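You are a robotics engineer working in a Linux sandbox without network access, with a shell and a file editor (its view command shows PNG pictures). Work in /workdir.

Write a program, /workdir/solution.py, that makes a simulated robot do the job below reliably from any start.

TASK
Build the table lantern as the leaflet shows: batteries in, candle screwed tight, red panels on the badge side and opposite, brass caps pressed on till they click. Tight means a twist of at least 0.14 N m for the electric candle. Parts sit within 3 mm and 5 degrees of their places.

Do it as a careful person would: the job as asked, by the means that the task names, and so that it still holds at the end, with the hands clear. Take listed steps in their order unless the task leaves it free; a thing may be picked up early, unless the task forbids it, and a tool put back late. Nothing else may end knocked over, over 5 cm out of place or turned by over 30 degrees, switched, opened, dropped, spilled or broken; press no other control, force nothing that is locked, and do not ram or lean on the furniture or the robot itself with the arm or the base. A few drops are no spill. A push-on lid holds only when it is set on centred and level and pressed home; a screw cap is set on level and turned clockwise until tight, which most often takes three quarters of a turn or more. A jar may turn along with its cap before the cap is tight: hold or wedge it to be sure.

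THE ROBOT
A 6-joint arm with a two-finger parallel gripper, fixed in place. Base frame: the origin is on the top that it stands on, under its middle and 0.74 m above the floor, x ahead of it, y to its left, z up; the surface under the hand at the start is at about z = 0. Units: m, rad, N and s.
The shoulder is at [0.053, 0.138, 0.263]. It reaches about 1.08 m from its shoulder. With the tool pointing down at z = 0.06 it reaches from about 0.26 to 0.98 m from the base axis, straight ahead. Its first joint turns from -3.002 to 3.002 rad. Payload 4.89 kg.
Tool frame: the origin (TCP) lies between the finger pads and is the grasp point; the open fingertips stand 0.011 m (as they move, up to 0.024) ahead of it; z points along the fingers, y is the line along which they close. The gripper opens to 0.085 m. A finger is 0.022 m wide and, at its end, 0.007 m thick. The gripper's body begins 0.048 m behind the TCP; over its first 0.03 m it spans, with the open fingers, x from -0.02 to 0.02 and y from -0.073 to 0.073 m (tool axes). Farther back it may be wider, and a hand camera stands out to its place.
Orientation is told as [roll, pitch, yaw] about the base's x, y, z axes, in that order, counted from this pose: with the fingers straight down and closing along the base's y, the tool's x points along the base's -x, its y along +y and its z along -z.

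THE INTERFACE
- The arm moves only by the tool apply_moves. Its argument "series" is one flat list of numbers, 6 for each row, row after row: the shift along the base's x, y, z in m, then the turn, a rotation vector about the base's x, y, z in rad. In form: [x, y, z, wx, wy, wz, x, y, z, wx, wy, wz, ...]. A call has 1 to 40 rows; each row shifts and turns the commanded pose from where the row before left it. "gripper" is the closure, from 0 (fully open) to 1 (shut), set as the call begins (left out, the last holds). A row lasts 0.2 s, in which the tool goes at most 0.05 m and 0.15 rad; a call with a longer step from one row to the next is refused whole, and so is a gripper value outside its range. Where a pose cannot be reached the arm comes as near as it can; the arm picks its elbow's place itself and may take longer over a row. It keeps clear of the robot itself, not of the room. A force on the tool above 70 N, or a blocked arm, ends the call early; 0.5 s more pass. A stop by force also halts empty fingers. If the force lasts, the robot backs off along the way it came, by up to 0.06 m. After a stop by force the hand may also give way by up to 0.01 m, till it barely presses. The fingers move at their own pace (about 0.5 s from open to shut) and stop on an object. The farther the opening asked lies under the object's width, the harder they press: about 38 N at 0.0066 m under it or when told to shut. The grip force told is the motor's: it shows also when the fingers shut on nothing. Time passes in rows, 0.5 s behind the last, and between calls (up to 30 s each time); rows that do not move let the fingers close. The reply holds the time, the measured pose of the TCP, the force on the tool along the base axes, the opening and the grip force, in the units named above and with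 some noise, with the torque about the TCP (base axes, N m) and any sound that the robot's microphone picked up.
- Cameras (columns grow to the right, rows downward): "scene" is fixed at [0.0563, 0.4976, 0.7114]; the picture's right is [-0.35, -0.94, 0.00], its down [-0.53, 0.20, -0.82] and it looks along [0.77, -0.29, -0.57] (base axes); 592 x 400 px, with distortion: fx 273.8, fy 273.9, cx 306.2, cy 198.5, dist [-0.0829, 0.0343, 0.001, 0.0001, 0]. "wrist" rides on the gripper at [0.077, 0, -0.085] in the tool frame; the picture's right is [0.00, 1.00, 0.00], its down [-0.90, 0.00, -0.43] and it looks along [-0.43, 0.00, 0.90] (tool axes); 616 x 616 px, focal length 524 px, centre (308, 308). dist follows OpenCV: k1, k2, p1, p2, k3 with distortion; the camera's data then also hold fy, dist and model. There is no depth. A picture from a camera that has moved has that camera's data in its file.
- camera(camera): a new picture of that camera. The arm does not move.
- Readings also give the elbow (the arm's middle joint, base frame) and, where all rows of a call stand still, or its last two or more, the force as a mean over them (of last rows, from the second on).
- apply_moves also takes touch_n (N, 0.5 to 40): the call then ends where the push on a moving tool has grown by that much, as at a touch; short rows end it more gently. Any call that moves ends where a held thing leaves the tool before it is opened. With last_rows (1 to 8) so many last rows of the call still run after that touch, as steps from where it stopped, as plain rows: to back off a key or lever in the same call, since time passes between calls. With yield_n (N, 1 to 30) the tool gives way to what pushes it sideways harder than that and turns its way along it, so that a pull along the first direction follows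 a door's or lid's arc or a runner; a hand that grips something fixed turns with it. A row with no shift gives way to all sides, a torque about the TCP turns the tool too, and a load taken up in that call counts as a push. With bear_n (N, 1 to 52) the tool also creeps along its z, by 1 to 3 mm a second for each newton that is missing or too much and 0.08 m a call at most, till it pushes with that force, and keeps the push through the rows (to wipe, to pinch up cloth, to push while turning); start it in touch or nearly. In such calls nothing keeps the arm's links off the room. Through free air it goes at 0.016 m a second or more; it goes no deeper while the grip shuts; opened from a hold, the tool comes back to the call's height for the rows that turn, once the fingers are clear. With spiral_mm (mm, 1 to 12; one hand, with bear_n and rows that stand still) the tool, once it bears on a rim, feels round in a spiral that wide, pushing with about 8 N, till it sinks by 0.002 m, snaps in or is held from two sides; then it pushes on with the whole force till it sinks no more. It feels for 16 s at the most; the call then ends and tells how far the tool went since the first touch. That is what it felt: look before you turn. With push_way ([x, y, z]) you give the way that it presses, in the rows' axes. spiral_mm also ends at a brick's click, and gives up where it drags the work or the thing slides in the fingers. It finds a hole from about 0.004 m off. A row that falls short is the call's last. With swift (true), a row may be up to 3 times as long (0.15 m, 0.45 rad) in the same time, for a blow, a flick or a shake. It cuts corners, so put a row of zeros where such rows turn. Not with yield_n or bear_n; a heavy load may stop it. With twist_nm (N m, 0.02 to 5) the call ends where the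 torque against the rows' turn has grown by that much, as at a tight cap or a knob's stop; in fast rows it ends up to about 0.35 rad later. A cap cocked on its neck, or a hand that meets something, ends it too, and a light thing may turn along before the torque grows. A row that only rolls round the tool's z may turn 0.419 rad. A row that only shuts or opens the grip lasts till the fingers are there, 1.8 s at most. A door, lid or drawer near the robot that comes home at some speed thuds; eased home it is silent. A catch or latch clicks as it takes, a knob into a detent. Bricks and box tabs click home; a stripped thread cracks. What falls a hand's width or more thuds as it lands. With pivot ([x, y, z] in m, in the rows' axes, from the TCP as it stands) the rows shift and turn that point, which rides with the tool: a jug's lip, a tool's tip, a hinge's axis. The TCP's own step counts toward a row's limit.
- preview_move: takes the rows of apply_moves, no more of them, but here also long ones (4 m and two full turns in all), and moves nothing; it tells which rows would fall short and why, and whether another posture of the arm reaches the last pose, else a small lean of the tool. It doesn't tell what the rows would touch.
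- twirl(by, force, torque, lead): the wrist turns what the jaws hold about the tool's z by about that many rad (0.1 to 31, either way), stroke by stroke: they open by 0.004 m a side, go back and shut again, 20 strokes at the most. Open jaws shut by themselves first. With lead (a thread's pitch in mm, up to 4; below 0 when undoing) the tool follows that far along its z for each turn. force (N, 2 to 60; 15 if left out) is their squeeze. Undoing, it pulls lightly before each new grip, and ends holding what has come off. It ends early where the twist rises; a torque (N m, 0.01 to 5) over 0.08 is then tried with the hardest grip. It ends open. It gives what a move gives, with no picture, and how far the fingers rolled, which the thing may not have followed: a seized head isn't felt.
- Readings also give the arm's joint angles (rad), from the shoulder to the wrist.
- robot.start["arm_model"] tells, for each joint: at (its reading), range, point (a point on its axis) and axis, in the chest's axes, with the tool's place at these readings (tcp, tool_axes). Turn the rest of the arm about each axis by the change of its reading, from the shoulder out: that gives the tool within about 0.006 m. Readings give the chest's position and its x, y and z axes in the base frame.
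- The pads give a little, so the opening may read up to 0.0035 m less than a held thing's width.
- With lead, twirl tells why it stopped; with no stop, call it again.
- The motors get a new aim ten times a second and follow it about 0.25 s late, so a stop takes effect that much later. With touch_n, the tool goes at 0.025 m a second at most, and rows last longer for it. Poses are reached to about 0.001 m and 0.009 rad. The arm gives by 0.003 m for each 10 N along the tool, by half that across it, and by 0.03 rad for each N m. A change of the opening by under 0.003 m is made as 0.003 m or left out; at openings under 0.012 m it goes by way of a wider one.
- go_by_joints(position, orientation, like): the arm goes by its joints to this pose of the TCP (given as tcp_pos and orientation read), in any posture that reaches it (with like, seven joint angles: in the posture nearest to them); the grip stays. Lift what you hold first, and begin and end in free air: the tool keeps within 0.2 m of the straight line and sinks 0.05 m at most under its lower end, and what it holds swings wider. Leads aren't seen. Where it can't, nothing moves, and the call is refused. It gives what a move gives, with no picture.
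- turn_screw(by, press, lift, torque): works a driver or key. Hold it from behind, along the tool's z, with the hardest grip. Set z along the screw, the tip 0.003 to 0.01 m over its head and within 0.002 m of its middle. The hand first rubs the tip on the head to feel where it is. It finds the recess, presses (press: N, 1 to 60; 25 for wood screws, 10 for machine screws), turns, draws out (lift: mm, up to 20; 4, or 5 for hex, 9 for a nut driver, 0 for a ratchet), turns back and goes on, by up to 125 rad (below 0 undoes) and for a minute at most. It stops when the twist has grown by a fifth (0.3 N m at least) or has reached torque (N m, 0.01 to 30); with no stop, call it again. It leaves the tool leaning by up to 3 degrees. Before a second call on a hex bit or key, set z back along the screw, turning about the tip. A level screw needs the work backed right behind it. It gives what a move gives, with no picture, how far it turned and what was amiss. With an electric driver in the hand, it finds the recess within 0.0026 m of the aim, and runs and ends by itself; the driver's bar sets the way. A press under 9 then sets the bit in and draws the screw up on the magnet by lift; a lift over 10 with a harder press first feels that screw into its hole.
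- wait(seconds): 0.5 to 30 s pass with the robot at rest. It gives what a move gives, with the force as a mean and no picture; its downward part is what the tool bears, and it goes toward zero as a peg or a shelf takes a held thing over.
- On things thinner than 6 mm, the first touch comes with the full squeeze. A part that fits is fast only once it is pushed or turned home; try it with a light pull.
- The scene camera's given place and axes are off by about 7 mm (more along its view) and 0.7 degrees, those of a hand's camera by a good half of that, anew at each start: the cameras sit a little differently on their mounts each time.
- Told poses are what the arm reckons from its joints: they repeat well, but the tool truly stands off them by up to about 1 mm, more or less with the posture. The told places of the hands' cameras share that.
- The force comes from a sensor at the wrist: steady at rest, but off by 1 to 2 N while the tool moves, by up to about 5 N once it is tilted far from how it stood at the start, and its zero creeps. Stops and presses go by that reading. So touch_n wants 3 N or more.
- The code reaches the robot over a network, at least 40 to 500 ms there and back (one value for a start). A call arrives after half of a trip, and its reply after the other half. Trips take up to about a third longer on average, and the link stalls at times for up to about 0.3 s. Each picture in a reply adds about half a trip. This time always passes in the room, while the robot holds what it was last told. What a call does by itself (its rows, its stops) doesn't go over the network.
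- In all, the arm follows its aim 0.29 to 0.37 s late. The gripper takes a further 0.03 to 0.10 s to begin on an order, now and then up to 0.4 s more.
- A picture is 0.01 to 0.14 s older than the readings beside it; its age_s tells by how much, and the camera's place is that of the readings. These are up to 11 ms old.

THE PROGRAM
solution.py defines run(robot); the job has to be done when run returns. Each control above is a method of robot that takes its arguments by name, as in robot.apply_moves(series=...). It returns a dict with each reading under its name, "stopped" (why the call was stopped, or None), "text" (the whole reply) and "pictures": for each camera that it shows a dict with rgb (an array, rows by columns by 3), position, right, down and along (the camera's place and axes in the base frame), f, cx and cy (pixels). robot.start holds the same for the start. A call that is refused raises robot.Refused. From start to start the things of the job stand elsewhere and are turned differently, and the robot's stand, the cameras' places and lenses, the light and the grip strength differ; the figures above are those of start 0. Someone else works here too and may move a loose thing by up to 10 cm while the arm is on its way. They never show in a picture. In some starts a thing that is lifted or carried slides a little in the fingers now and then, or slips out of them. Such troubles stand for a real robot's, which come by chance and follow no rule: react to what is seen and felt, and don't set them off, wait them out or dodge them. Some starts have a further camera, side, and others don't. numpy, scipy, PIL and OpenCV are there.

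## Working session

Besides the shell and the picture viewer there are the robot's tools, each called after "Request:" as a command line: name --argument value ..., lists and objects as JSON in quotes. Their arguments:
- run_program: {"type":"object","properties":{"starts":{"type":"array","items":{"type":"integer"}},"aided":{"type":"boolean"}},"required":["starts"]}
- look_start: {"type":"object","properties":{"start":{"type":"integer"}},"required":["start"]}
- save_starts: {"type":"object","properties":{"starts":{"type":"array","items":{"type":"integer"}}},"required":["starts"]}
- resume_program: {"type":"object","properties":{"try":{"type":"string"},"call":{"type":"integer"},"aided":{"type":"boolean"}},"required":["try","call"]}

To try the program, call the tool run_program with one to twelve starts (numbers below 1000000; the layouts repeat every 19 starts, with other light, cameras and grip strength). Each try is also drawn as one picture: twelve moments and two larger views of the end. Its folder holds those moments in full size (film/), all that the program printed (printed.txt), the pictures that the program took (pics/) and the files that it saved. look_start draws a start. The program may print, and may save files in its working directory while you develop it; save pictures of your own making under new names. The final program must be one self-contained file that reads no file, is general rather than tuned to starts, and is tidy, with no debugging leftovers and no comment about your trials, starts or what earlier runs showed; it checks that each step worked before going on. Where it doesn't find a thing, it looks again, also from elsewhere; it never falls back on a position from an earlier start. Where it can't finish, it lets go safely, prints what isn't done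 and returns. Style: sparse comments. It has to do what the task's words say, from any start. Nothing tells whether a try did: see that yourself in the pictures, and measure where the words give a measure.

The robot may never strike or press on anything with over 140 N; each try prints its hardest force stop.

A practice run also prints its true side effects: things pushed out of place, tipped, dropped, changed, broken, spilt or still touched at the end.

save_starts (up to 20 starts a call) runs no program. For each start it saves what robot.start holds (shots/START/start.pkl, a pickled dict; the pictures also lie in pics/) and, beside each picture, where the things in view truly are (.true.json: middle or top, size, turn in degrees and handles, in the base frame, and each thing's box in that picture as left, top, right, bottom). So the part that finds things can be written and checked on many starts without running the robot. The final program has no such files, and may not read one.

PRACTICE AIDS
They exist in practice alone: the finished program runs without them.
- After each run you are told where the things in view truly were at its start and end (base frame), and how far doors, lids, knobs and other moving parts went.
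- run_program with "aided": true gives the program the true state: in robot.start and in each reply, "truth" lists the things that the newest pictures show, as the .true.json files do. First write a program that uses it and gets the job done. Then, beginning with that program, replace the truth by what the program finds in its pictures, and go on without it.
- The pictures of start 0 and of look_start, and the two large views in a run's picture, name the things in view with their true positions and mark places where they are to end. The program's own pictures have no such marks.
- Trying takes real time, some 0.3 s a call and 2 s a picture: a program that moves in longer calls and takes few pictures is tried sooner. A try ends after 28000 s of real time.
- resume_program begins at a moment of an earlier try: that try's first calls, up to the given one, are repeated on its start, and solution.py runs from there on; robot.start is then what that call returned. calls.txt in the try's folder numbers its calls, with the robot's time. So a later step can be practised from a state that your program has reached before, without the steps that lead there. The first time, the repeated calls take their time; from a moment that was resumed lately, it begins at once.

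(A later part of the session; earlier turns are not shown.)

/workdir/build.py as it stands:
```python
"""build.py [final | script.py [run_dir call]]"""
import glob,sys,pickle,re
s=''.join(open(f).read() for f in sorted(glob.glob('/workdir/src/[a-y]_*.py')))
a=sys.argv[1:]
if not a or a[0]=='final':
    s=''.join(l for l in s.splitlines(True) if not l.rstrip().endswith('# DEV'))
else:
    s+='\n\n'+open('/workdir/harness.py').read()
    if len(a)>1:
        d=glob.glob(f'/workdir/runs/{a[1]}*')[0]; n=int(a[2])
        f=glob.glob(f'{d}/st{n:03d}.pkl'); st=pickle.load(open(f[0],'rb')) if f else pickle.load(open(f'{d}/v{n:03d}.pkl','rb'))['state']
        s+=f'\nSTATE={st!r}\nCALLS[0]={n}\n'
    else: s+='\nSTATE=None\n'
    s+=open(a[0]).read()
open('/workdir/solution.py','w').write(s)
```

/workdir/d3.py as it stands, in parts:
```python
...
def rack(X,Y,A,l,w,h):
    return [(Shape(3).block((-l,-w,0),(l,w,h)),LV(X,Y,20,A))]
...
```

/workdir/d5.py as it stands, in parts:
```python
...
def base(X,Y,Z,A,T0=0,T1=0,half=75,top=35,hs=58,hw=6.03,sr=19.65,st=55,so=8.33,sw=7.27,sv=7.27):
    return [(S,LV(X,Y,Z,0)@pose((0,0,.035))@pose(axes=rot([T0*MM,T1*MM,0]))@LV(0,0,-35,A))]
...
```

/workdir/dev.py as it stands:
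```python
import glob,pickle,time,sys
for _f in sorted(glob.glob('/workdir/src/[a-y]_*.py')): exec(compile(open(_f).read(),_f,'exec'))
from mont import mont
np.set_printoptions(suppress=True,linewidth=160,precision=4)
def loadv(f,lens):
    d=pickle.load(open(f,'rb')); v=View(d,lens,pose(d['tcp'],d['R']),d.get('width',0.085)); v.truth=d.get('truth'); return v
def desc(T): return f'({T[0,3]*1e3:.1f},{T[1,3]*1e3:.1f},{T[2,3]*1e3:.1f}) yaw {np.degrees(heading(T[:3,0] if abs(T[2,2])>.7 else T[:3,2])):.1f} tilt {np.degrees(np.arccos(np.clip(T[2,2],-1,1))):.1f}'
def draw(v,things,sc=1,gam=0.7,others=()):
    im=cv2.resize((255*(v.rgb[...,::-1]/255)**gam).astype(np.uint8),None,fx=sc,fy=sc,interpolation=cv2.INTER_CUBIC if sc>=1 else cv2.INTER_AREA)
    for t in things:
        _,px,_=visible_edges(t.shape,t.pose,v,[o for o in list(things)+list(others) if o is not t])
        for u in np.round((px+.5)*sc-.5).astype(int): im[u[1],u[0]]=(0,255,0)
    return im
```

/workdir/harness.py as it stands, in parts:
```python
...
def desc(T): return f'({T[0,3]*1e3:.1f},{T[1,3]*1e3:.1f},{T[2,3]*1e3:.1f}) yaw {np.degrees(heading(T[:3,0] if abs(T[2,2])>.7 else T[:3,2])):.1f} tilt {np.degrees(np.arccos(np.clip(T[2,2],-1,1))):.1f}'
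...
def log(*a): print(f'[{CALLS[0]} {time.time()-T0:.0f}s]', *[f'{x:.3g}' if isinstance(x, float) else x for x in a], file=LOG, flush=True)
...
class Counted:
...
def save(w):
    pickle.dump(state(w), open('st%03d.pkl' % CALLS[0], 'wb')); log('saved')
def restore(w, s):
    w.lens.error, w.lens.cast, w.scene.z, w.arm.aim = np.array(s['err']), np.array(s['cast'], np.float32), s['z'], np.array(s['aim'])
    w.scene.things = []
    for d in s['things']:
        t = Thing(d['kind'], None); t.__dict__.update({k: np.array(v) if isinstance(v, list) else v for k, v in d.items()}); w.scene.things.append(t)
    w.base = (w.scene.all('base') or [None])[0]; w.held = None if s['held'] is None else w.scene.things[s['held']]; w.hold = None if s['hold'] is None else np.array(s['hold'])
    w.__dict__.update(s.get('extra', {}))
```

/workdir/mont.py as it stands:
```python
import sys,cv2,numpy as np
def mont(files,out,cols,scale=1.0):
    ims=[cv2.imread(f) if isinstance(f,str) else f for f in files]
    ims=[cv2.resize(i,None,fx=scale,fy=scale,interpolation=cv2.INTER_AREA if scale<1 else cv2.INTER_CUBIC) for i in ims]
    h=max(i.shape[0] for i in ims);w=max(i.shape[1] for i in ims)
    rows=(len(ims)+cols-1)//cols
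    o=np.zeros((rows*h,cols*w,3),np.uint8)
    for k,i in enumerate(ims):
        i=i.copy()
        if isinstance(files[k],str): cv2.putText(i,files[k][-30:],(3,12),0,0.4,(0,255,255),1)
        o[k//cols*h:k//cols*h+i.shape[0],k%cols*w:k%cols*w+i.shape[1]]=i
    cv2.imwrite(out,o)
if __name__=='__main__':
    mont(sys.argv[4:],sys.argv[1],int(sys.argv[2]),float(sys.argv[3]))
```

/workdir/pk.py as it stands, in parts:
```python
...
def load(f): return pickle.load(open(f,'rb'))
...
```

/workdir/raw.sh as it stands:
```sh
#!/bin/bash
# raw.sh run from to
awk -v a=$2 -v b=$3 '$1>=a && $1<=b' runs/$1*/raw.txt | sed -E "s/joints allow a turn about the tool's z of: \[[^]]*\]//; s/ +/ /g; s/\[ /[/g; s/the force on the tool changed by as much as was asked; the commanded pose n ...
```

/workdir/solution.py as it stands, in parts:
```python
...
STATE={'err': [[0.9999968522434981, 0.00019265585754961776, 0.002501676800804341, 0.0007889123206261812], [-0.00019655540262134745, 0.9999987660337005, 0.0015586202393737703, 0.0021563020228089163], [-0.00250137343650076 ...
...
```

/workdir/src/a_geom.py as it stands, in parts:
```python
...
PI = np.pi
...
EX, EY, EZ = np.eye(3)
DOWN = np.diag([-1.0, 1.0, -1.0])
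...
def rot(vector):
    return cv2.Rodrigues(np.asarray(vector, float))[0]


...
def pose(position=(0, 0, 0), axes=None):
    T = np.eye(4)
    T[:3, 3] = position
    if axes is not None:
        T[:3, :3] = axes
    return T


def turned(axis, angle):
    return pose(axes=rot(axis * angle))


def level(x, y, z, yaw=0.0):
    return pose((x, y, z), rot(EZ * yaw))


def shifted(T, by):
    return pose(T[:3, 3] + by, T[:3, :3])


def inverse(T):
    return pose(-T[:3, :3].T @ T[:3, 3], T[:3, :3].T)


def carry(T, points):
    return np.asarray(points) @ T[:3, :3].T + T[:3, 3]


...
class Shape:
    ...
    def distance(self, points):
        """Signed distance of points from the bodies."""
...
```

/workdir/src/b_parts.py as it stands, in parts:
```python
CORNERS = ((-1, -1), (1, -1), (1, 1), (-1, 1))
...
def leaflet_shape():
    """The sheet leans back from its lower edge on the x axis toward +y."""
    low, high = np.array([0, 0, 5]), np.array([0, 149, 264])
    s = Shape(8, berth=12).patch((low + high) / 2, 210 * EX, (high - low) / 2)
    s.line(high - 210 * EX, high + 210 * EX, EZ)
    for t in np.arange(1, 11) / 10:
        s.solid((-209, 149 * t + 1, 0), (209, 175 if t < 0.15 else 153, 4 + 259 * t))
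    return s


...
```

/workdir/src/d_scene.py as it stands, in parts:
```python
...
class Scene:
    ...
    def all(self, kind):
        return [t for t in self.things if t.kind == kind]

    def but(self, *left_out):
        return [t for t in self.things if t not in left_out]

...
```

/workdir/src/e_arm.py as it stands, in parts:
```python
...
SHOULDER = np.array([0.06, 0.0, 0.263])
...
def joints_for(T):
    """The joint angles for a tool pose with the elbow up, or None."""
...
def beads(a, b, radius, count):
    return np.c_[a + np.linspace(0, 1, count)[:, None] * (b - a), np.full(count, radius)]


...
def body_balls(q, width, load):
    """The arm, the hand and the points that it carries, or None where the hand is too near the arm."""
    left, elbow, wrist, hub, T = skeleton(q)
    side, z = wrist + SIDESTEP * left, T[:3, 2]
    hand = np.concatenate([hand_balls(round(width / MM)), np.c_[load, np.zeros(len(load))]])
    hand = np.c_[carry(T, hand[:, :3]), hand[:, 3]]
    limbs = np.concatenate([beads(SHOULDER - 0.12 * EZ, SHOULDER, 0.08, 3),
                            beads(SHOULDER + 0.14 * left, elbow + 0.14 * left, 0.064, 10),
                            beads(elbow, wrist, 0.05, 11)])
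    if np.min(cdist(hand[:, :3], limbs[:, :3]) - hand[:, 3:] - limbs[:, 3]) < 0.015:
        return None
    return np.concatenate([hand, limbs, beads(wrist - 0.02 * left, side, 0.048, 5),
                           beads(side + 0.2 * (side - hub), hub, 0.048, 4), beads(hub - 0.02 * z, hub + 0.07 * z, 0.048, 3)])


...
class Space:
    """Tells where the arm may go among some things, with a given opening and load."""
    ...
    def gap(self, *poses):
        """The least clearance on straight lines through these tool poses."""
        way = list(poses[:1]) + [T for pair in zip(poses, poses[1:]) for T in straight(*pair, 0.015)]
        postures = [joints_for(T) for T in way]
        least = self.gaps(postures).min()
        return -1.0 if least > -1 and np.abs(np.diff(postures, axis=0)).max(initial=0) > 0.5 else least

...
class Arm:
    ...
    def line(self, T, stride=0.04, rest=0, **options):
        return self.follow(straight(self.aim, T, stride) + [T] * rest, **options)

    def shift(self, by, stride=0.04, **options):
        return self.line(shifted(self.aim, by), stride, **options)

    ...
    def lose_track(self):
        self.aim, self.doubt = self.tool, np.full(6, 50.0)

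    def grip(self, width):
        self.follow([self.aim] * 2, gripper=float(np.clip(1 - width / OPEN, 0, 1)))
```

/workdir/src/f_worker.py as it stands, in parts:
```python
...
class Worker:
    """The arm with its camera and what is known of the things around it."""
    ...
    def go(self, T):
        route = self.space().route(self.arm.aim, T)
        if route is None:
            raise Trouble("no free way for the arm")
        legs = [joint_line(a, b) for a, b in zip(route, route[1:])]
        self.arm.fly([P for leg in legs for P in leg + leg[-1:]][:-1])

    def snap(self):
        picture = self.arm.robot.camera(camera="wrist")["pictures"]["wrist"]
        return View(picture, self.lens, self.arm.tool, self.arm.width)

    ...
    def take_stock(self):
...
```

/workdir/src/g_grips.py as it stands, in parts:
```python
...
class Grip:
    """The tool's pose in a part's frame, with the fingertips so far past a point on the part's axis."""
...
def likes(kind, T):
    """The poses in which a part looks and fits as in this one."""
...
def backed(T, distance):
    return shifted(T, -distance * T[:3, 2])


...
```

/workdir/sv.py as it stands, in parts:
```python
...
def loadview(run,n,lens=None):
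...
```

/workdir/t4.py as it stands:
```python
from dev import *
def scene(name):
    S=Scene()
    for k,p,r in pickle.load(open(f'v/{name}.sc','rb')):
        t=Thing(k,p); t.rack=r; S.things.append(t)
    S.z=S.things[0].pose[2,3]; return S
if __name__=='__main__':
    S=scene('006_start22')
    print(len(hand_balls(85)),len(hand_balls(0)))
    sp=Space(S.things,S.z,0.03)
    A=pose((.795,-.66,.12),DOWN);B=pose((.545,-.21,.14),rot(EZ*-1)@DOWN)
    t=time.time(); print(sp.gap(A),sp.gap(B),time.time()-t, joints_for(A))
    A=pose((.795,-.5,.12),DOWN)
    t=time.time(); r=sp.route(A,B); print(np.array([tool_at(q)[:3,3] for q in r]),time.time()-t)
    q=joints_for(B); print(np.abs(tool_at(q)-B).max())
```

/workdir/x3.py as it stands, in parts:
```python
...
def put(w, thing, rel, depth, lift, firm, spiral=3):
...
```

```bash
cd /workdir; ./raw.sh 012 76 199 | cut -c1-260
```

```text
88 15 [0. 0. 0. 3.49 -0.62 2752.61] {} t 194.0 [659.7 -329.9 118.7] [0.004,-0.004,2.203] F [-0.7,-0.4,0.2] M [0.04,-0.12,0.01] w 0.07 0.1| 
89 2 [0. 0. 0. ] {'gripper': 1.0} t 196.1 [659.8 -329.5 119.2] [0.002,-0.004,2.201] F [-0.3,-0.9,0.1] M [0.15,-0.04,0.0] w 0.0476 30.2| mean force: [-0.27,-0.61,0.28] 
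90 8 [0. 0. -0.69 -1.82 0.32 -1440. ] {'twist_nm': 0.2} t 198.6 [659.2 -329.5 118.6] [0.002,-0.002,0.757] F [-3.3,1.6,1.0] M [-0.03,0.08,0.04] w 0.0476 30.8| 
91 8 [0. 0. -0.69 -1.82 0.32 -1440. ] {'twist_nm': 0.2} t 201.1 [659.3 -328.7 118. ] [0.002,-0.002,-0.678] F [-3.4,4.1,2.9] M [0.1,0.04,0.03] w 0.0476 30.3| 
92 8 [0. 0. -0.69 -1.82 0.32 -1440. ] {'twist_nm': 0.2} t 203.7 [660. -328.8 117.3] [0.002,-0.002,-2.119] F [1.1,2.7,2.0] M [0.01,0.14,0.03] w 0.0476 30.6| 
93 8 [0. 0. -0.69 -1.82 0.32 -1440. ] {'twist_nm': 0.2} t 206.2 [660.1 -329.3 116.4] [0.002,-0.002,2.728] F [-0.5,0.4,2.3] M [0.02,0.02,0.02] w 0.0476 30.8| 
94 2 [0. 0. 0. ] {'gripper': 0.3176470588235294} t 207.7 [660. -329.1 115.4] [0.002,-0.002,2.728] F [-0.4,-0.3,-0.3] M [0.05,-0.05,0.01] w 0.0588 0.0| mean force: [-0.28,-0.22,-0.02] 
96 15 [0. 0. 0. 7.3 -1.29 5760. ] {} t 212.2 [659.9 -329.5 115.6] [0.0,-0.005,2.208] F [0.3,-0.5,-0.4] M [0.04,0.04,-0.01] w 0.0588 0.0| 
97 2 [0. 0. 0. ] {'gripper': 1.0} t 213.7 [659.8 -329.4 115.9] [0.0,-0.005,2.206] F [0.0,-0.4,-0.2] M [0.06,0.0,-0.01] w 0.0476 30.5| mean force: [-0.06,-0.51,0.12] 
98 8 [0. 0. -0.69 -1.82 0.32 -1440. ] {'twist_nm': 0.2} t 216.2 [659.1 -329.6 115.3] [0.0,-0.003,0.763] F [-4.3,1.6,-0.3] M [-0.06,-0.09,0.03] w 0.0476 30.9| 
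99 8 [0. 0. -0.69 -1.82 0.32 -1440. ] {'twist_nm': 0.2} t 219.0 [659.1 -328.5 114.5] [-0.002,-0.002,-0.679] F [-4.2,4.0,0.1] M [0.01,-0.13,0.02] w 0.0476 30.9| 
100 8 [0. 0. -0.69 -1.82 0.32 -1440. ] {'twist_nm': 0.2} t 221.5 [659.9 -328.6 113.8] [-0.004,-0.002,-2.119] F [0.4,2.7,1.5] M [-0.01,0.02,0.03] w 0.0476 30.7| 
101 8 [0. 0. -0.69 -1.82 0.32 -1440. ] {'twist_nm': 0.2} t 224.0 [660. -329.2 113.1] [-0.002,-0.002,2.724] F [-0.4,1.0,2.4] M [-0.08,0.01,0.04] w 0.0476 30.5| 
102 2 [0. 0. 0. ] {'gripper': 0.3176470588235294} t 225.5 [660.2 -329.4 112.2] [-0.002,-0.002,2.724] F [-0.8,0.3,-0.4] M [-0.07,-0.1,-0.01] w 0.0584 0.1| mean force: [-0.62,0.45,0.13] 
104 15 [0. 0. 0. 7.3 -1.29 5760. ] {} t 230.0 [660.3 -329.5 112.4] [0.0,0.0,2.206] F [-0.8,-0.6,-0.4] M [0.07,-0.11,0.0] w 0.0584 0.1| 
105 2 [0. 0. 0. ] {'gripper': 1.0} t 232.0 [660. -329.7 112.6] [0.0,0.001,2.204] F [-0.5,-0.9,-0.3] M [0.1,-0.03,0.0] w 0.0476 30.1| mean force: [-0.56,-0.93,0.01] 
106 8 [0. 0. -0.69 -1.82 0.32 -1440. ] {'twist_nm': 0.2} t 234.4 [659.3 -329.8 112.3] [0.0,0.002,1.262] F [-0.4,0.6,0.4] M [-0.08,-0.09,-0.21] w 0.0476 30.3 stopped in row 7: the torque grew by the amount asked; the commanded pose is now the measured one 
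107 2 [0. 0. 0. ] {} t 235.7 [659.3 -329.8 112.3] [-0.002,0.002,1.263] F [-0.2,0.5,0.7] M [-0.06,-0.16,-0.23] w 0.0476 30.6| mean force: [-0.16,0.4,0.5] 
108 1 [0. 0. 0. -0.01 -0.04 -20. ] {} t 236.8 [659.3 -329.8 112.3] [-0.002,0.002,1.253] F [-0.9,0.2,1.0] M [-0.04,-0.14,0.23] w 0.0476 30.2| 
109 1 [0. 0. 0. -0.01 -0.04 -20. ] {} t 237.9 [659.3 -329.8 112.2] [-0.001,0.002,1.234] F [-0.8,-0.2,0.2] M [0.04,-0.08,0.24] w 0.0476 30.6| 
110 1 [0. 0. 0. -0.01 -0.04 -20. ] {} t 239.1 [659.3 -329.8 112.2] [-0.002,0.002,1.215] F [-0.7,0.1,0.0] M [-0.01,-0.07,0.24] w 0.0476 30.7| 
111 1 [0. 0. 0. -0.01 -0.04 -20. ] {} t 240.2 [659.3 -329.8 112.2] [-0.004,0.002,1.196] F [-1.0,0.3,0.0] M [-0.06,-0.11,0.25] w 0.0476 31.0| 
112 1 [0. 0. 0. -0.01 -0.04 -20. ] {} t 241.4 [659.2 -329.7 112.2] [-0.003,0.002,1.173] F [-0.2,-0.5,-0.2] M [0.08,0.01,0.24] w 0.0476 30.4| 
113 2 [0. 0. 0. ] {'gripper': 0.2941176470588236} t 242.9 [659.2 -329.8 112.1] [-0.003,0.004,1.164] F [0.1,-0.3,0.0] M [0.03,0.02,0.0] w 0.0605 0.1| mean force: [-0.19,-0.23,-0.13] 
```

```bash
cd /workdir && cat x2.py > x3.py; cat >> x3.py <<'EOF'
def run(robot):
    w = Worker(Counted(robot)); restore(w, STATE); arm = w.arm; arm.lose_track()
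    for k, (p, (a, b)) in enumerate(zip(w.scene.all('post'), CORNERS)):
        p.pose = w.base.pose @ level(a*0.058, b*0.058, 0.014, k*PI/2)
    for k, p in enumerate(w.scene.all('panel')):
        put(w, p, turned(EZ, k*PI/2) @ level(0, -0.058, 0.035), 0.15, 0.05, 10)
    for k, p in enumerate(w.scene.all('strip')):
        put(w, p, turned(EZ, k*PI/2) @ level(0, -0.058, 0.147), 0.038, 0.05, 10)
    put(w, w.scene.all('frame')[0], level(0, 0, 0.185), 0.023, 0.05, 10)
EOF
python3 build.py x3.py 010 130
```

```text
(no output)
```

Request:
resume_program --try "010_start22" --call 130

```text
start 22: the program crashed; ended at 425 s after 61 calls; force stops 0; side effects: none; picture: runs/013_start22/film.png
truly, at the start (base frame, m): lantern base middle [0.66, -0.329, 0.048], turned 171.0 degrees; lantern battery middle [0.545, -0.209, 0.045], turned 152.0 degrees; lantern battery middle [0.847, -0.224, 0.045], turned -47.0 degrees; grooved post middle [0.59, -0.148, 0.122], turned 90.0 degrees; grooved post middle [0.59, -0.092, 0.122], turned 180.0 degrees; grooved post middle [0.59, -0.038, 0.122], turned 90.0 degrees; grooved post middle [0.59, 0.017, 0.122], turned 0.0 degrees; red paper panel middle [0.63, -0.665, 0.08], turned -180.0 degrees; lattice strip middle [0.795, -0.663, 0.043], turned -180.0 degrees; blue paper panel middle [0.63, -0.61, 0.08], turned -180.0 degrees; lattice strip middle [0.795, -0.608, 0.043], turned -180.0 degrees; red paper panel middle [0.63, -0.555, 0.08], turned -180.0 degrees; lattice strip middle [0.795, -0.553, 0.043], turned -180.0 degrees; blue paper panel middle [0.63, -0.495, 0.08], turned -180.0 degrees; lattice strip middle [0.795, -0.498, 0.043], turned -180.0 degrees; lantern top frame middle [0.764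, -0.026, 0.045], turned 97.0 degrees
truly, at the end (base frame, m): lantern base middle [0.66, -0.329, 0.048], turned 171.0 degrees; lantern battery middle [0.652, -0.328, 0.08], turned -29.0 degrees; lantern battery middle [0.669, -0.331, 0.081], turned 125.0 degrees; grooved post middle [0.727, -0.281, 0.131], turned 171.0 degrees; grooved post middle [0.612, -0.262, 0.131], turned -99.0 degrees; grooved post middle [0.594, -0.377, 0.131], turned -8.0 degrees; grooved post middle [0.708, -0.396, 0.131], turned 81.0 degrees; red paper panel middle [0.67, -0.272, 0.111], turned 171.0 degrees; lattice strip middle [0.795, -0.663, 0.043], turned -180.0 degrees; blue paper panel middle [0.603, -0.319, 0.111], turned -99.0 degrees; lattice strip middle [0.795, -0.608, 0.043], turned -180.0 degrees; red paper panel middle [0.651, -0.387, 0.111], turned -9.0 degrees; lattice strip middle [0.795, -0.553, 0.043], turned -180.0 degrees; blue paper panel middle [0.717, -0.338, 0.111], turned 81.0 degrees; lattice strip middle [0.795, -0.498, 0.043], turned -180.0 degrees; lantern top frame middle [0.764, -0.026, 0.045], turned 97.0 degrees
Traceback (most recent call last):
  File "solution.py", line 1315, in run
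    put(w, p, turned(EZ, k*PI/2) @ level(0, -0.058, 0.147), 0.038, 0.05, 10)
    ~~~^^^^^^^^^^^^^^^^^^^^^^^^^^^^^^^^^^^^^^^^^^^^^^^^^^^^^^^^^^^^^^^^^^^^^
  File "solution.py", line 1292, in put
    g, P, G, ow = plan(w, thing, w.base.pose @ rel, lift, depth + 0.035)
                  ~~~~^^^^^^^^^^^^^^^^^^^^^^^^^^^^^^^^^^^^^^^^^^^^^^^^^^
  File "solution.py", line 1248, in plan
    log('plan', best[0], diff(best[1].tool), joints_for(best[2]), joints_for(best[3] @ best[1].tool))
                              ~~~~^^^
IndexError: tuple index out of range
```

```bash
cd /workdir; cut -c1-120 runs/013_start22/log.txt | grep -v released
```

```text
[130 157s] plan 0 d(0.0,0.0,116.2)mm r(0,3142,0) [-1.02  1.14  0.58  1.69  1.55  2.12] [-0.62  0.55  1.59  2.14  1.57  2
[133 166s] prepick d(0.5,-1.8,-0.0)mm r(-15,-0,2) 0.859 106
[135 169s] gripped 0.0049 d(-0.5,-0.4,0.3)mm r(1,2,1) [-0.5  0.2  0.2]
[140 183s] base d(-0.1,-0.1,-0.0)mm r(0,0,-0) 0.878 152
[140 183s] held d(-0.1,0.1,0.0)mm r(1,-9,0) foot [-1.19  0.15 -0.02] 0.813 75
[141 187s] enter False d(-0.3,0.2,140.5)mm r(-1,3,1) [ 0.1 -0.2 -0.1]
[142 200s] home True d(-0.5,0.4,-0.2)mm r(-1,1,1) [-0.3  0.6  1.2]
[145 204s] plan 0 d(0.0,0.0,116.2)mm r(0,3142,0) [-0.99  1.    0.86  1.83  1.55  2.15] [-0.75  0.48  1.71  2.19  1.57  0
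[148 210s] prepick d(0.7,-1.2,-0.0)mm r(-11,0,-2) 0.841 106
[150 213s] gripped 0.0049 d(0.2,-0.2,0.3)mm r(-1,-3,-1) [0.1 0.5 0.1]
[155 226s] base d(-0.1,-0.2,0.0)mm r(0,0,0) 0.865 154
[155 226s] held d(0.2,0.2,0.0)mm r(0,-13,-0) foot [-0.06 -1.24 -0.04] 0.766 75
[156 231s] enter False d(0.3,0.7,140.5)mm r(-2,-3,-4) [-0.3 -0.2  0.5]
[157 246s] home True d(0.1,0.6,0.3)mm r(-2,-4,-4) [-1.   0.1  0.7]
[160 250s] plan 0 d(0.0,0.0,116.2)mm r(0,3142,0) [-0.95  0.89  1.06  1.91  1.54  2.19] [-0.77  0.63  1.45  2.08  1.57 -0
[163 257s] prepick d(0.6,0.1,-0.1)mm r(2,0,-1) 0.807 106
[165 261s] gripped 0.0049 d(-0.3,-0.1,-0.2)mm r(-1,-0,2) [-0.9 -0.5 -0.7]
[170 277s] base d(-0.2,-0.1,0.0)mm r(0,0,0) 0.837 124
[170 277s] held d(-0.1,0.3,0.0)mm r(0,-0,0) foot [ 0.21  0.26 -0.04] 0.923 72
[171 282s] enter False d(0.8,-0.3,140.5)mm r(2,-1,-4) [-0.7 -0.3  0.1]
[172 299s] home True d(0.6,-0.8,-0.3)mm r(2,-3,-4) [ 0.5 -0.1  1.1]
[175 304s] plan 0 d(0.0,0.0,116.2)mm r(0,3142,0) [-0.88  0.76  1.33  2.13  1.6   2.26] [-0.66  0.7   1.32  2.03  1.57 -2
[178 311s] prepick d(0.3,-0.3,-0.0)mm r(-4,-0,2) 0.816 106
[180 315s] gripped 0.0049 d(-0.4,-0.3,-0.3)mm r(-0,-3,-3) [-0.4  0.1  0.1]
[186 335s] base d(0.0,-0.1,0.0)mm r(0,0,1) 0.902 93
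[186 335s] held d(-0.1,0.0,0.1)mm r(-0,1,-0) foot [-0.04 -0.05 -0.05] 0.887 71
[187 340s] enter False d(-0.2,0.2,139.9)mm r(2,5,-3) [0.1 0.2 0.3]
[188 355s] home True d(-0.4,-0.5,3.9)mm r(2,5,-3) [-0.2 -0.5  0.5]
```

```bash
cd /workdir && cat > t5.py <<'EOF'
from sv import *
v=loadview('013',191)
s=[t for t in v.things if t.kind=='strip'][0]; base=v.things[0]
import dev
for x in (0,-0.015,-0.03):
  for t in (0,0.2,0.4,0.6,0.85,1.1,1.3):
    g=Grip(30,PI,t,5,8)
    P=shifted(s.pose@g.tool,x*EX)
    if P[0,2]<0: g=Grip(30,0,t,5,8);P=shifted(s.pose@g.tool,x*EX)
    tl=inverse(s.pose)@P
    G=base.pose@level(0,-0.058,0.147)
    print(x,t,joints_for(P),joints_for(shifted(P,0.02*EZ)) is not None,round(Space(v.things,0.02,0.021).gap(P),4),[round(Space([o for o in v.things if o is not s],0.02,0.013).gap(Q@tl),4) for Q in likes('strip',G)])
EOF
python3 t5.py
```

```text
0 0 None False -1.0 [np.float64(0.0224), np.float64(0.0224)]
0 0.2 None False -1.0 [np.float64(0.0204), np.float64(0.0204)]
0 0.4 [-0.9495  1.408   0.332   2.0034  1.2649  2.2293] True -0.0185 [np.float64(0.0188), np.float64(0.0188)]
0 0.6 [-0.992   1.3208  0.6097  2.3102  1.0935  2.2365] True -0.0135 [np.float64(0.0118), np.float64(0.0118)]
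0 0.85 [-1.0406  1.3304  0.75    2.6225  0.879   2.2901] True -0.0509 [np.float64(-0.0415), np.float64(0.0011)]
0 1.1 [-1.0794  1.4352  0.7261  2.9242  0.678   2.4265] True -0.0793 [np.float64(-0.0625), np.float64(-1.0)]
0 1.3 [-1.1005  1.6131  0.5154  3.1586  0.546   2.6384] True -0.0827 [np.float64(-0.068), np.float64(-1.0)]
-0.015 0 None False -1.0 [np.float64(0.022), np.float64(0.022)]
-0.015 0.2 None False -1.0 [np.float64(0.0175), np.float64(0.0175)]
-0.015 0.4 [-0.9632  1.3444  0.4634  2.0671  1.2614  2.2155] True -0.0016 [np.float64(0.0103), np.float64(0.0103)]
-0.015 0.6 [-1.0066  1.2825  0.6892  2.3444  1.0882  2.2212] True -0.0135 [np.float64(0.0031), np.float64(0.0031)]
-0.015 0.85 [-1.0561  1.2995  0.8155  2.6459  0.871   2.2727] True -0.0516 [np.float64(-0.0428), np.float64(0.0016)]
-0.015 1.1 [-1.0957  1.4045  0.7934  2.946   0.6668  2.4075] True -0.0832 [np.float64(-0.0601), np.float64(-1.0)]
-0.015 1.3 [-1.1172  1.5736  0.6038  3.1929  0.5318  2.6214] True -0.07 [np.float64(-0.0825), np.float64(-1.0)]
-0.03 0 None False -1.0 [np.float64(0.007), np.float64(0.007)]
-0.03 0.2 None False -1.0 [np.float64(0.0058), np.float64(0.0058)]
-0.03 0.4 [-0.9772  1.2956  0.5643  2.1148  1.2578  2.2013] True 0.0062 [np.float64(0.0036), np.float64(0.0036)]
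-0.03 0.6 [-1.0214  1.2485  0.7598  2.3737  1.0828  2.2055] True -0.0164 [np.float64(0.0003), np.float64(0.0003)]
-0.03 0.85 [-1.072   1.2712  0.8755  2.666   0.8631  2.2547] True -0.0599 [np.float64(-0.0429), np.float64(-1.0)]
-0.03 1.1 [-1.1123  1.3766  0.855   2.9638  0.6556  2.3875] True -0.0778 [np.float64(-0.0604), np.float64(-1.0)]
-0.03 1.3 [-1.1342  1.5397  0.6806  3.2201  0.5174  2.6033] True -0.0673 [np.float64(-0.0701), np.float64(-1.0)]
```

```bash
cd /workdir && cat >> t5.py <<'EOF'
print()
for t in (0.4,0.6):
    g=Grip(30,PI,t,5,8); P=s.pose@g.tool
    if P[0,2]<0: g=Grip(30,0,t,5,8);P=s.pose@g.tool
    b=body_balls(joints_for(P),0.021,np.zeros((0,3)))
    for o in v.things:
        d=o.shape.distance(carry(inverse(o.pose),b[:,:3]))-b[:,3]
        if d.min()<0.003: print(t,o.kind,d.min(),d.argmin()-len(b),b[d.argmin()],carry(inverse(P),b[d.argmin(),:3]))
import json
for k in range(19):
    th={}
    for f in glob.glob(f'shots/{k}/pics/*.true.json'):
        for t in json.load(open(f))['things']: th[(t['name'],tuple(t['centre']))]=t
    print(k,[(t['centre'][:2],t['yaw']) for t in th.values() if t['name'] in('lantern leaflet','lantern base')], max((t['centre'][0] for t in th.values() if t['name']=='lattice strip'),default=None))
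EOF
python3 t5.py | tail -24
```

```text
-0.03 1.1 [-1.1123  1.3766  0.855   2.9638  0.6556  2.3875] True -0.0778 [np.float64(-0.0604), np.float64(-1.0)]
-0.03 1.3 [-1.1342  1.5397  0.6806  3.2201  0.5174  2.6033] True -0.0673 [np.float64(-0.0701), np.float64(-1.0)]

0.4 leaflet -0.018502766365438475 -22 [ 0.3266 -0.3724  0.3253  0.05  ] [-0.323  -0.2815 -0.4234]
0.6 leaflet -0.013451044752240668 -19 [ 0.3655 -0.4676  0.313   0.05  ] [-0.2054 -0.1868 -0.4443]
0 [([0.537, 0.071], 45.0)] 0.493
1 [([0.68, -0.32], 90.0)] 0.795
2 [([0.694, -0.346], -115.0)] 0.795
3 [([0.66, -0.329], 171.0)] 0.795
4 [([0.826, -0.351], -171.0)] 0.795
5 [([0.613, -0.31], -173.0)] 0.795
6 [([0.736, -0.372], 68.0)] 0.795
7 [([0.764, -0.286], 29.0)] 0.795
8 [([0.683, -0.299], 142.0)] 0.795
9 [([0.664, -0.369], -115.0)] 0.745
10 [([0.615, -0.355], 99.0)] 0.745
11 [([0.668, -0.306], -162.0)] 0.795
12 [([0.721, -0.385], 85.0)] 0.745
13 [([0.606, -0.343], -36.0)] 0.745
14 [([0.741, -0.263], -72.0)] 0.795
15 [([0.67, -0.324], 72.0)] 0.795
16 [([0.716, -0.311], 26.0)] 0.795
17 [([0.56, -0.365], -99.0)] 0.745
18 [([0.678, -0.339], 89.0)] 0.795
```

```bash
cd /workdir && python3 - <<'EOF'
s=open('src/e_arm.py').read()
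s=s.replace('''                            beads(SHOULDER + 0.14 * left, elbow + 0.14 * left, 0.064, 10),
                            beads(elbow, wrist, 0.05, 11)])''','''                            beads(SHOULDER + 0.14 * left, elbow + 0.14 * left, 0.056, 13),
                            beads(elbow + 0.15 * left, elbow + 0.01 * left, 0.06, 5),
                            beads(elbow + 0.007 * left, wrist + 0.007 * left, 0.042, 17)])''').replace("0.048, ","0.045, ")
open('src/e_arm.py','w').write(s)
s=open('src/b_parts.py').read()
s=s.replace("berth=12","berth=4")
open('src/b_parts.py','w').write(s)
EOF
cat > t5.py <<'EOF'
from t4 import *
for f in sorted(glob.glob('v/*.sc')):
    S=scene(f[2:-3])
    s=max(S.all('strip'),key=lambda t:np.hypot(*t.pose[:2,3])); o=[]
    for x in (0,-0.015,-0.03):
        best=(-9,0)
        for t in (0,0.2,0.3,0.4,0.5,0.6):
            for y in (0,PI):
                P=shifted(s.pose@Grip(30,y,t,5,8).tool,x*EX)
                best=max(best,(round(float(Space(S.all('leaflet'),-1,0.021).gap(P))*1e3),t))
        o.append(best)
    print(f,[desc(l.pose) for l in S.all('leaflet')],o)
EOF
python3 t5.py; ls runs/013_start22/film
```

```text
v/005_start0.sc [] [(40, 0.6), (40, 0.6), (40, 0.6)]
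v/005_start12.sc ['(446.0,-383.5,20.1) yaw 86.4 tilt 0.0'] [(12, 0.6), (18, 0.6), (23, 0.5)]
v/005_start17.sc ['(436.8,-275.7,20.8) yaw 89.2 tilt 0.0'] [(-9, 0), (-6, 0.6), (-2, 0.6)]
v/005_start4.sc ['(476.0,-200.7,21.0) yaw 103.2 tilt 0.0'] [(-9, 0), (-9, 0), (-9, 0)]
v/006_start19.sc ['(474.7,234.6,-0.0) yaw 65.2 tilt 0.0'] [(40, 0.4), (40, 0.3), (37, 0)]
v/006_start22.sc ['(470.4,-398.6,21.2) yaw 96.3 tilt 0.0'] [(-1, 0.6), (9, 0.5), (15, 0.4)]
v/006_start26.sc ['(463.7,-368.2,17.5) yaw 92.1 tilt 0.0'] [(-5, 0.6), (3, 0.6), (9, 0.6)]
v/006_start28.sc ['(478.5,-178.9,19.8) yaw 96.7 tilt 0.0'] [(2, 0.6), (7, 0.6), (12, 0.6)]
v/006_start32.sc ['(475.7,-439.8,20.4) yaw 88.8 tilt 0.0'] [(29, 0.4), (36, 0.3), (38, 0.3)]
v/006_start35.sc ['(472.6,-388.8,19.2) yaw 100.2 tilt 0.0'] [(1, 0.5), (9, 0.5), (18, 0.4)]
00_142s.png
01_162s.png
02_172s.png
03_192s.png
04_216s.png
05_242s.png
06_255s.png
07_286s.png
08_319s.png
09_356s.png
10_380s.png
11_425s.png
```

View /workdir/runs/013_start22/film.png

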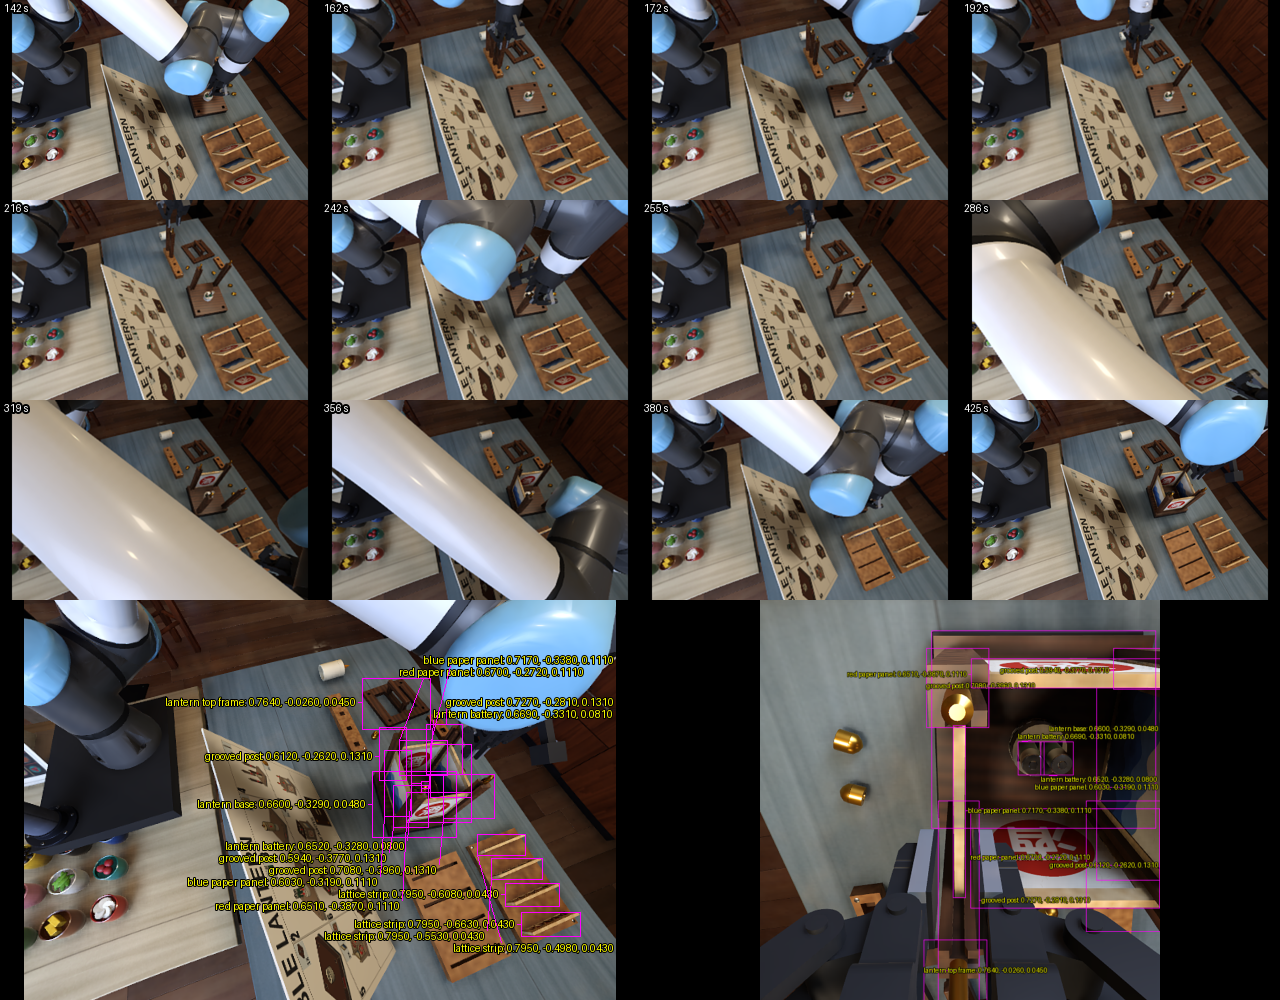

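```bash
cd /workdir && cat > t5.py <<'EOF'
from t4 import *
for f in ('005_start17','005_start4','006_start26'):
    S=scene(f)
    for s in sorted(S.all('strip'),key=lambda t:-np.hypot(*t.pose[:2,3]))[:2]:
      for roll in (0,0.07):
        o=[]
        for x in (0,-0.015,-0.03,-0.045):
            best=(-99,0)
            for t in (0,0.2,0.3,0.4,0.5,0.6,0.7):
                for y in (0,PI):
                    B=pose(s.rack[:3,3],rot(-EX*roll)@s.rack[:3,:3])
                    P=shifted(B@Grip(32,y,t,5,6).tool,x*EX)
                    best=max(best,(round(float(Space(S.all('leaflet'),-1,0.021).gap(P))*1e3),t))
            o.append(best)
        print(f,desc(s.pose),roll,o)
EOF
python3 t5.py; python3 - <<'EOF'
import cv2,numpy as np
a=[cv2.imread(f'/workdir/shots/{k}/pics/000_scene.png') for k in (4,17)]+[cv2.imread('/workdir/runs/013_start22/film/07_286s.png')]
import pickle
a.append(pickle.load(open('/workdir/runs/005_start4/s1.pkl','rb'))['rgb'][...,::-1])
a=[cv2.resize(x,(600,420)) for x in a]
cv2.imwrite('/workdir/v/a.png',np.vstack([np.hstack(a[:2]),np.hstack(a[2:])]))
EOF
```

```text
005_start17 (740.4,-656.5,24.5) yaw -179.8 tilt 1.5 0 [(-10, 0.7), (-5, 0.7), (-1, 0.7), (2, 0.6)]
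005_start17 (740.4,-656.5,24.5) yaw -179.8 tilt 1.5 0.07 [(-7, 0.7), (-2, 0.6), (2, 0.6), (5, 0.6)]
005_start17 (743.3,-601.3,25.0) yaw -179.8 tilt 1.5 0 [(5, 0.6), (9, 0.6), (13, 0.6), (16, 0.5)]
005_start17 (743.3,-601.3,25.0) yaw -179.8 tilt 1.5 0.07 [(8, 0.6), (12, 0.6), (16, 0.5), (19, 0.5)]
005_start4 (794.2,-663.8,25.1) yaw 179.8 tilt 1.5 0 [(-29, 0.7), (-23, 0.7), (-19, 0.7), (-15, 0.7)]
005_start4 (794.2,-663.8,25.1) yaw 179.8 tilt 1.5 0.07 [(-26, 0.7), (-21, 0.7), (-17, 0.7), (-14, 0.7)]
005_start4 (794.1,-609.0,25.1) yaw 179.9 tilt 1.8 0 [(-17, 0.7), (-14, 0.7), (-10, 0.7), (-7, 0.7)]
005_start4 (794.1,-609.0,25.1) yaw 179.9 tilt 1.8 0.07 [(-15, 0.6), (-11, 0.6), (-8, 0.6), (-5, 0.6)]
006_start26 (796.7,-663.7,21.6) yaw 179.9 tilt 1.4 0 [(-5, 0.7), (3, 0.6), (9, 0.6), (14, 0.5)]
006_start26 (796.7,-663.7,21.6) yaw 179.9 tilt 1.4 0.07 [(4, 0.6), (11, 0.6), (17, 0.5), (22, 0.5)]
006_start26 (796.3,-607.9,21.7) yaw 179.9 tilt 0.3 0 [(31, 0.6), (36, 0.5), (40, 0.5), (40, 0.5)]
006_start26 (796.3,-607.9,21.7) yaw 179.9 tilt 0.3 0.07 [(39, 0.5), (40, 0.5), (40, 0.5), (40, 0.5)]
```

View /workdir/v/a.png

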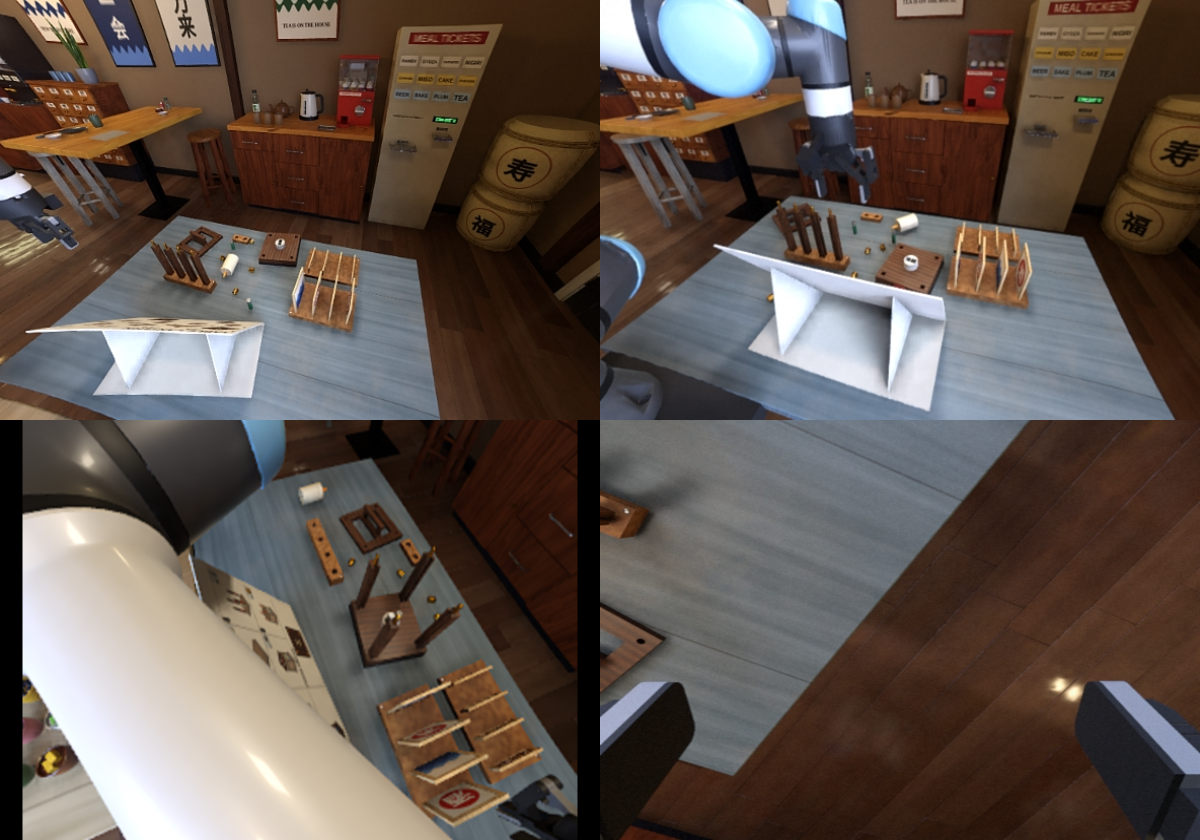

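```bash
cd /workdir && cat x2.py > x3.py; cat >> x3.py <<'EOF'
def run(robot):
    w = Worker(Counted(robot)); arm = w.arm
    w.take_stock(); save(w)
    L = w.scene.all('leaflet')[0]
    sp = Space(w.scene.but(L), w.scene.z, 0.03)
    Ps = [backed(L.pose @ pose((0, 0.149, 0.264), rot(-EX*PI/6) @ rot(EZ*a) @ DOWN), 0.0) for a in (0, PI)]
    log([sp.gap(P) for P in Ps])
    P = max(Ps, key=sp.gap)
    arm.grip(0.03); w.go(backed(P, 0.07)); w.snap()
    log(arm.line(P, 0.005, touch_n=4)); w.snap()
    arm.grip(0); w.snap()
    log(arm.shift(0.03*EX, 0.004, touch_n=10)); w.snap()
    arm.grip(0.03); arm.line(backed(arm.aim, 0.07)); w.snap()
EOF
python3 build.py x3.py
```

```text
(no output)
```

Request:
run_program --starts '[4]' --aided true

```text
start 4: the program ran to its end; ended at 131 s after 47 calls; force stops 0; side effects: none; picture: runs/014_start4/film.png
truly, at the start (base frame, m): lantern base middle [0.826, -0.351, 0.048], turned -171.0 degrees; lantern battery middle [0.561, -0.338, 0.045], turned 63.0 degrees; lantern battery middle [0.786, -0.14, 0.045], turned 116.0 degrees; grooved post middle [0.59, -0.148, 0.122], turned 90.0 degrees; grooved post middle [0.59, -0.092, 0.122], turned 180.0 degrees; grooved post middle [0.59, -0.038, 0.122], turned 90.0 degrees; grooved post middle [0.59, 0.017, 0.122], turned 0.0 degrees; red paper panel middle [0.63, -0.665, 0.08], turned 180.0 degrees; lattice strip middle [0.795, -0.662, 0.043], turned 180.0 degrees; blue paper panel middle [0.63, -0.61, 0.08], turned -180.0 degrees; lattice strip middle [0.795, -0.607, 0.043], turned 180.0 degrees; red paper panel middle [0.63, -0.555, 0.08], turned 180.0 degrees; lattice strip middle [0.795, -0.552, 0.043], turned 180.0 degrees; blue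 paper panel middle [0.63, -0.495, 0.08], turned -180.0 degrees; lattice strip middle [0.795, -0.497, 0.043], turned 180.0 degrees; lantern top frame middle [0.782, 0.033, 0.045], turned 77.0 degrees
truly, at the end (base frame, m): lantern base middle [0.828, -0.32, 0.048], turned -170.0 degrees; lantern battery middle [0.561, -0.338, 0.045], turned 63.0 degrees; lantern battery middle [0.786, -0.14, 0.045], turned 116.0 degrees; grooved post middle [0.59, -0.148, 0.122], turned 90.0 degrees; grooved post middle [0.59, -0.092, 0.122], turned 180.0 degrees; grooved post middle [0.59, -0.038, 0.122], turned 90.0 degrees; grooved post middle [0.59, 0.017, 0.122], turned 0.0 degrees; red paper panel middle [0.63, -0.665, 0.08], turned 180.0 degrees; lattice strip middle [0.795, -0.662, 0.043], turned 180.0 degrees; blue paper panel middle [0.63, -0.61, 0.08], turned -180.0 degrees; lattice strip middle [0.795, -0.607, 0.043], turned 180.0 degrees; red paper panel middle [0.63, -0.555, 0.08], turned 180.0 degrees; lattice strip middle [0.795, -0.552, 0.043], turned 180.0 degrees; blue paper panel middle [0.63, -0.495, 0.08], turned -180.0 degrees; lattice strip middle [0.795, -0.497, 0.043], turned 180.0 degrees; lantern top frame middle [0.782, 0.033, 0.045], turned 77.0 degrees
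```

```bash
cd /workdir; cut -c1-120 runs/014*/log.txt | grep -v -E '^(post|panel|strip) \('; ./raw.sh 014 37 60;  python3 sv.py 014 38 40 42 47
```

```text
[21 46s] coarse ['base', 'leaflet', 'post rack', 'post', 'post', 'post', 'post', 'panel rack', 'panel', 'panel', 'panel'
[29 73s] seen base (825.4,-351.4,19.5) yaw 9.0 tilt 0.0 [2.24 4.31 7.43]
[35 85s] felt base (825.5,-351.4,19.3) yaw 9.0 tilt 0.1 0.847 [2.24 4.24 7.57] [0.45 4.72 1.92]
[35 114s] base (825.5,-351.4,19.3) yaw 9.0 tilt 0.0
leaflet (476.0,-200.4,19.3) yaw 103.3 tilt 0.0
post rack (589.8,-65.2,19.3) yaw 90.0 tilt 0.0
panel rack (628.7,-581.0,19.3) yaw 89.7 tilt 0.0
strip rack (794.0,-580.1,19.3) yaw 89.9 tilt 0.0
frame (781.6,32.2,19.3) yaw 76.9 tilt 0.0
holder (839.7,-150.6,19.3) yaw 89.8 tilt 0.0
candle (724.2,-179.9,43.3) yaw -172.5 tilt 90.0
battery (786.1,-141.0,19.3) yaw 0.0 tilt 0.0
battery (560.3,-338.7,19.3) yaw -0.0 tilt 0.0
cap (699.6,-282.9,28.3) yaw 94.4 tilt 90.0
cap (719.4,-136.0,28.3) yaw 77.3 tilt 90.0
cap (846.6,-209.7,28.3) yaw 145.3 tilt 90.0
cap (598.9,-259.3,19.3) yaw -0.0 tilt 0.0
[35 114s] saved
[35 114s] [np.float64(0.04), np.float64(0.04)]
[39 143s] None
[43 149s] None
37 34 [-490.71 81.26 203.5 1051.93 116.76 -4325.42] {} t 118.0 [296.9 -242.4 343.7] [-0.527,-0.002,1.803] F [-2.5,-0.7,0.1] M [0.1,-0.29,-0.03] w 0.0304 0.1| 
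39 14 [34.06 8.03 -60.38 -0.13 0.14 -0. ] {'touch_n': 4} t 122.2 [330.4 -233.8 283.1] [-0.527,-0.002,1.804] F [-2.3,-1.1,0.2] M [0.11,-0.27,0.0] w 0.0304 0.0| 
41 2 [0. 0. 0. ] {'gripper': 1.0} t 124.2 [330.3 -233.7 282.8] [-0.525,-0.002,1.804] F [-2.1,-1.0,0.1] M [0.13,-0.18,0.02] w 0.0029 31.3| mean force: [-2.25,-0.97,0.23] 
43 8 [30. 0. 0. ] {'touch_n': 10} t 127.3 [358.8 -234. 282.9] [-0.525,0.0,1.804] F [-3.5,-0.9,-0.5] M [0.05,-0.35,-0.04] w 0.0029 31.6| 
45 2 [0. 0. 0. ] {'gripper': 0.6470588235294118} t 129.5 [358.9 -234. 284. ] [-0.525,0.0,1.804] F [-2.9,-0.3,-0.6] M [0.03,-0.42,-0.08] w 0.03 0.1| mean force: [-3.09,-0.56,-0.66] 
46 2 [-34.06 -8.05 60.62 ] {} t 130.8 [326.9 -241.1 343.9] [-0.525,0.002,1.805] F [-2.2,0.0,-0.6] M [0.01,-0.29,-0.09] w 0.03 0.1| 
```

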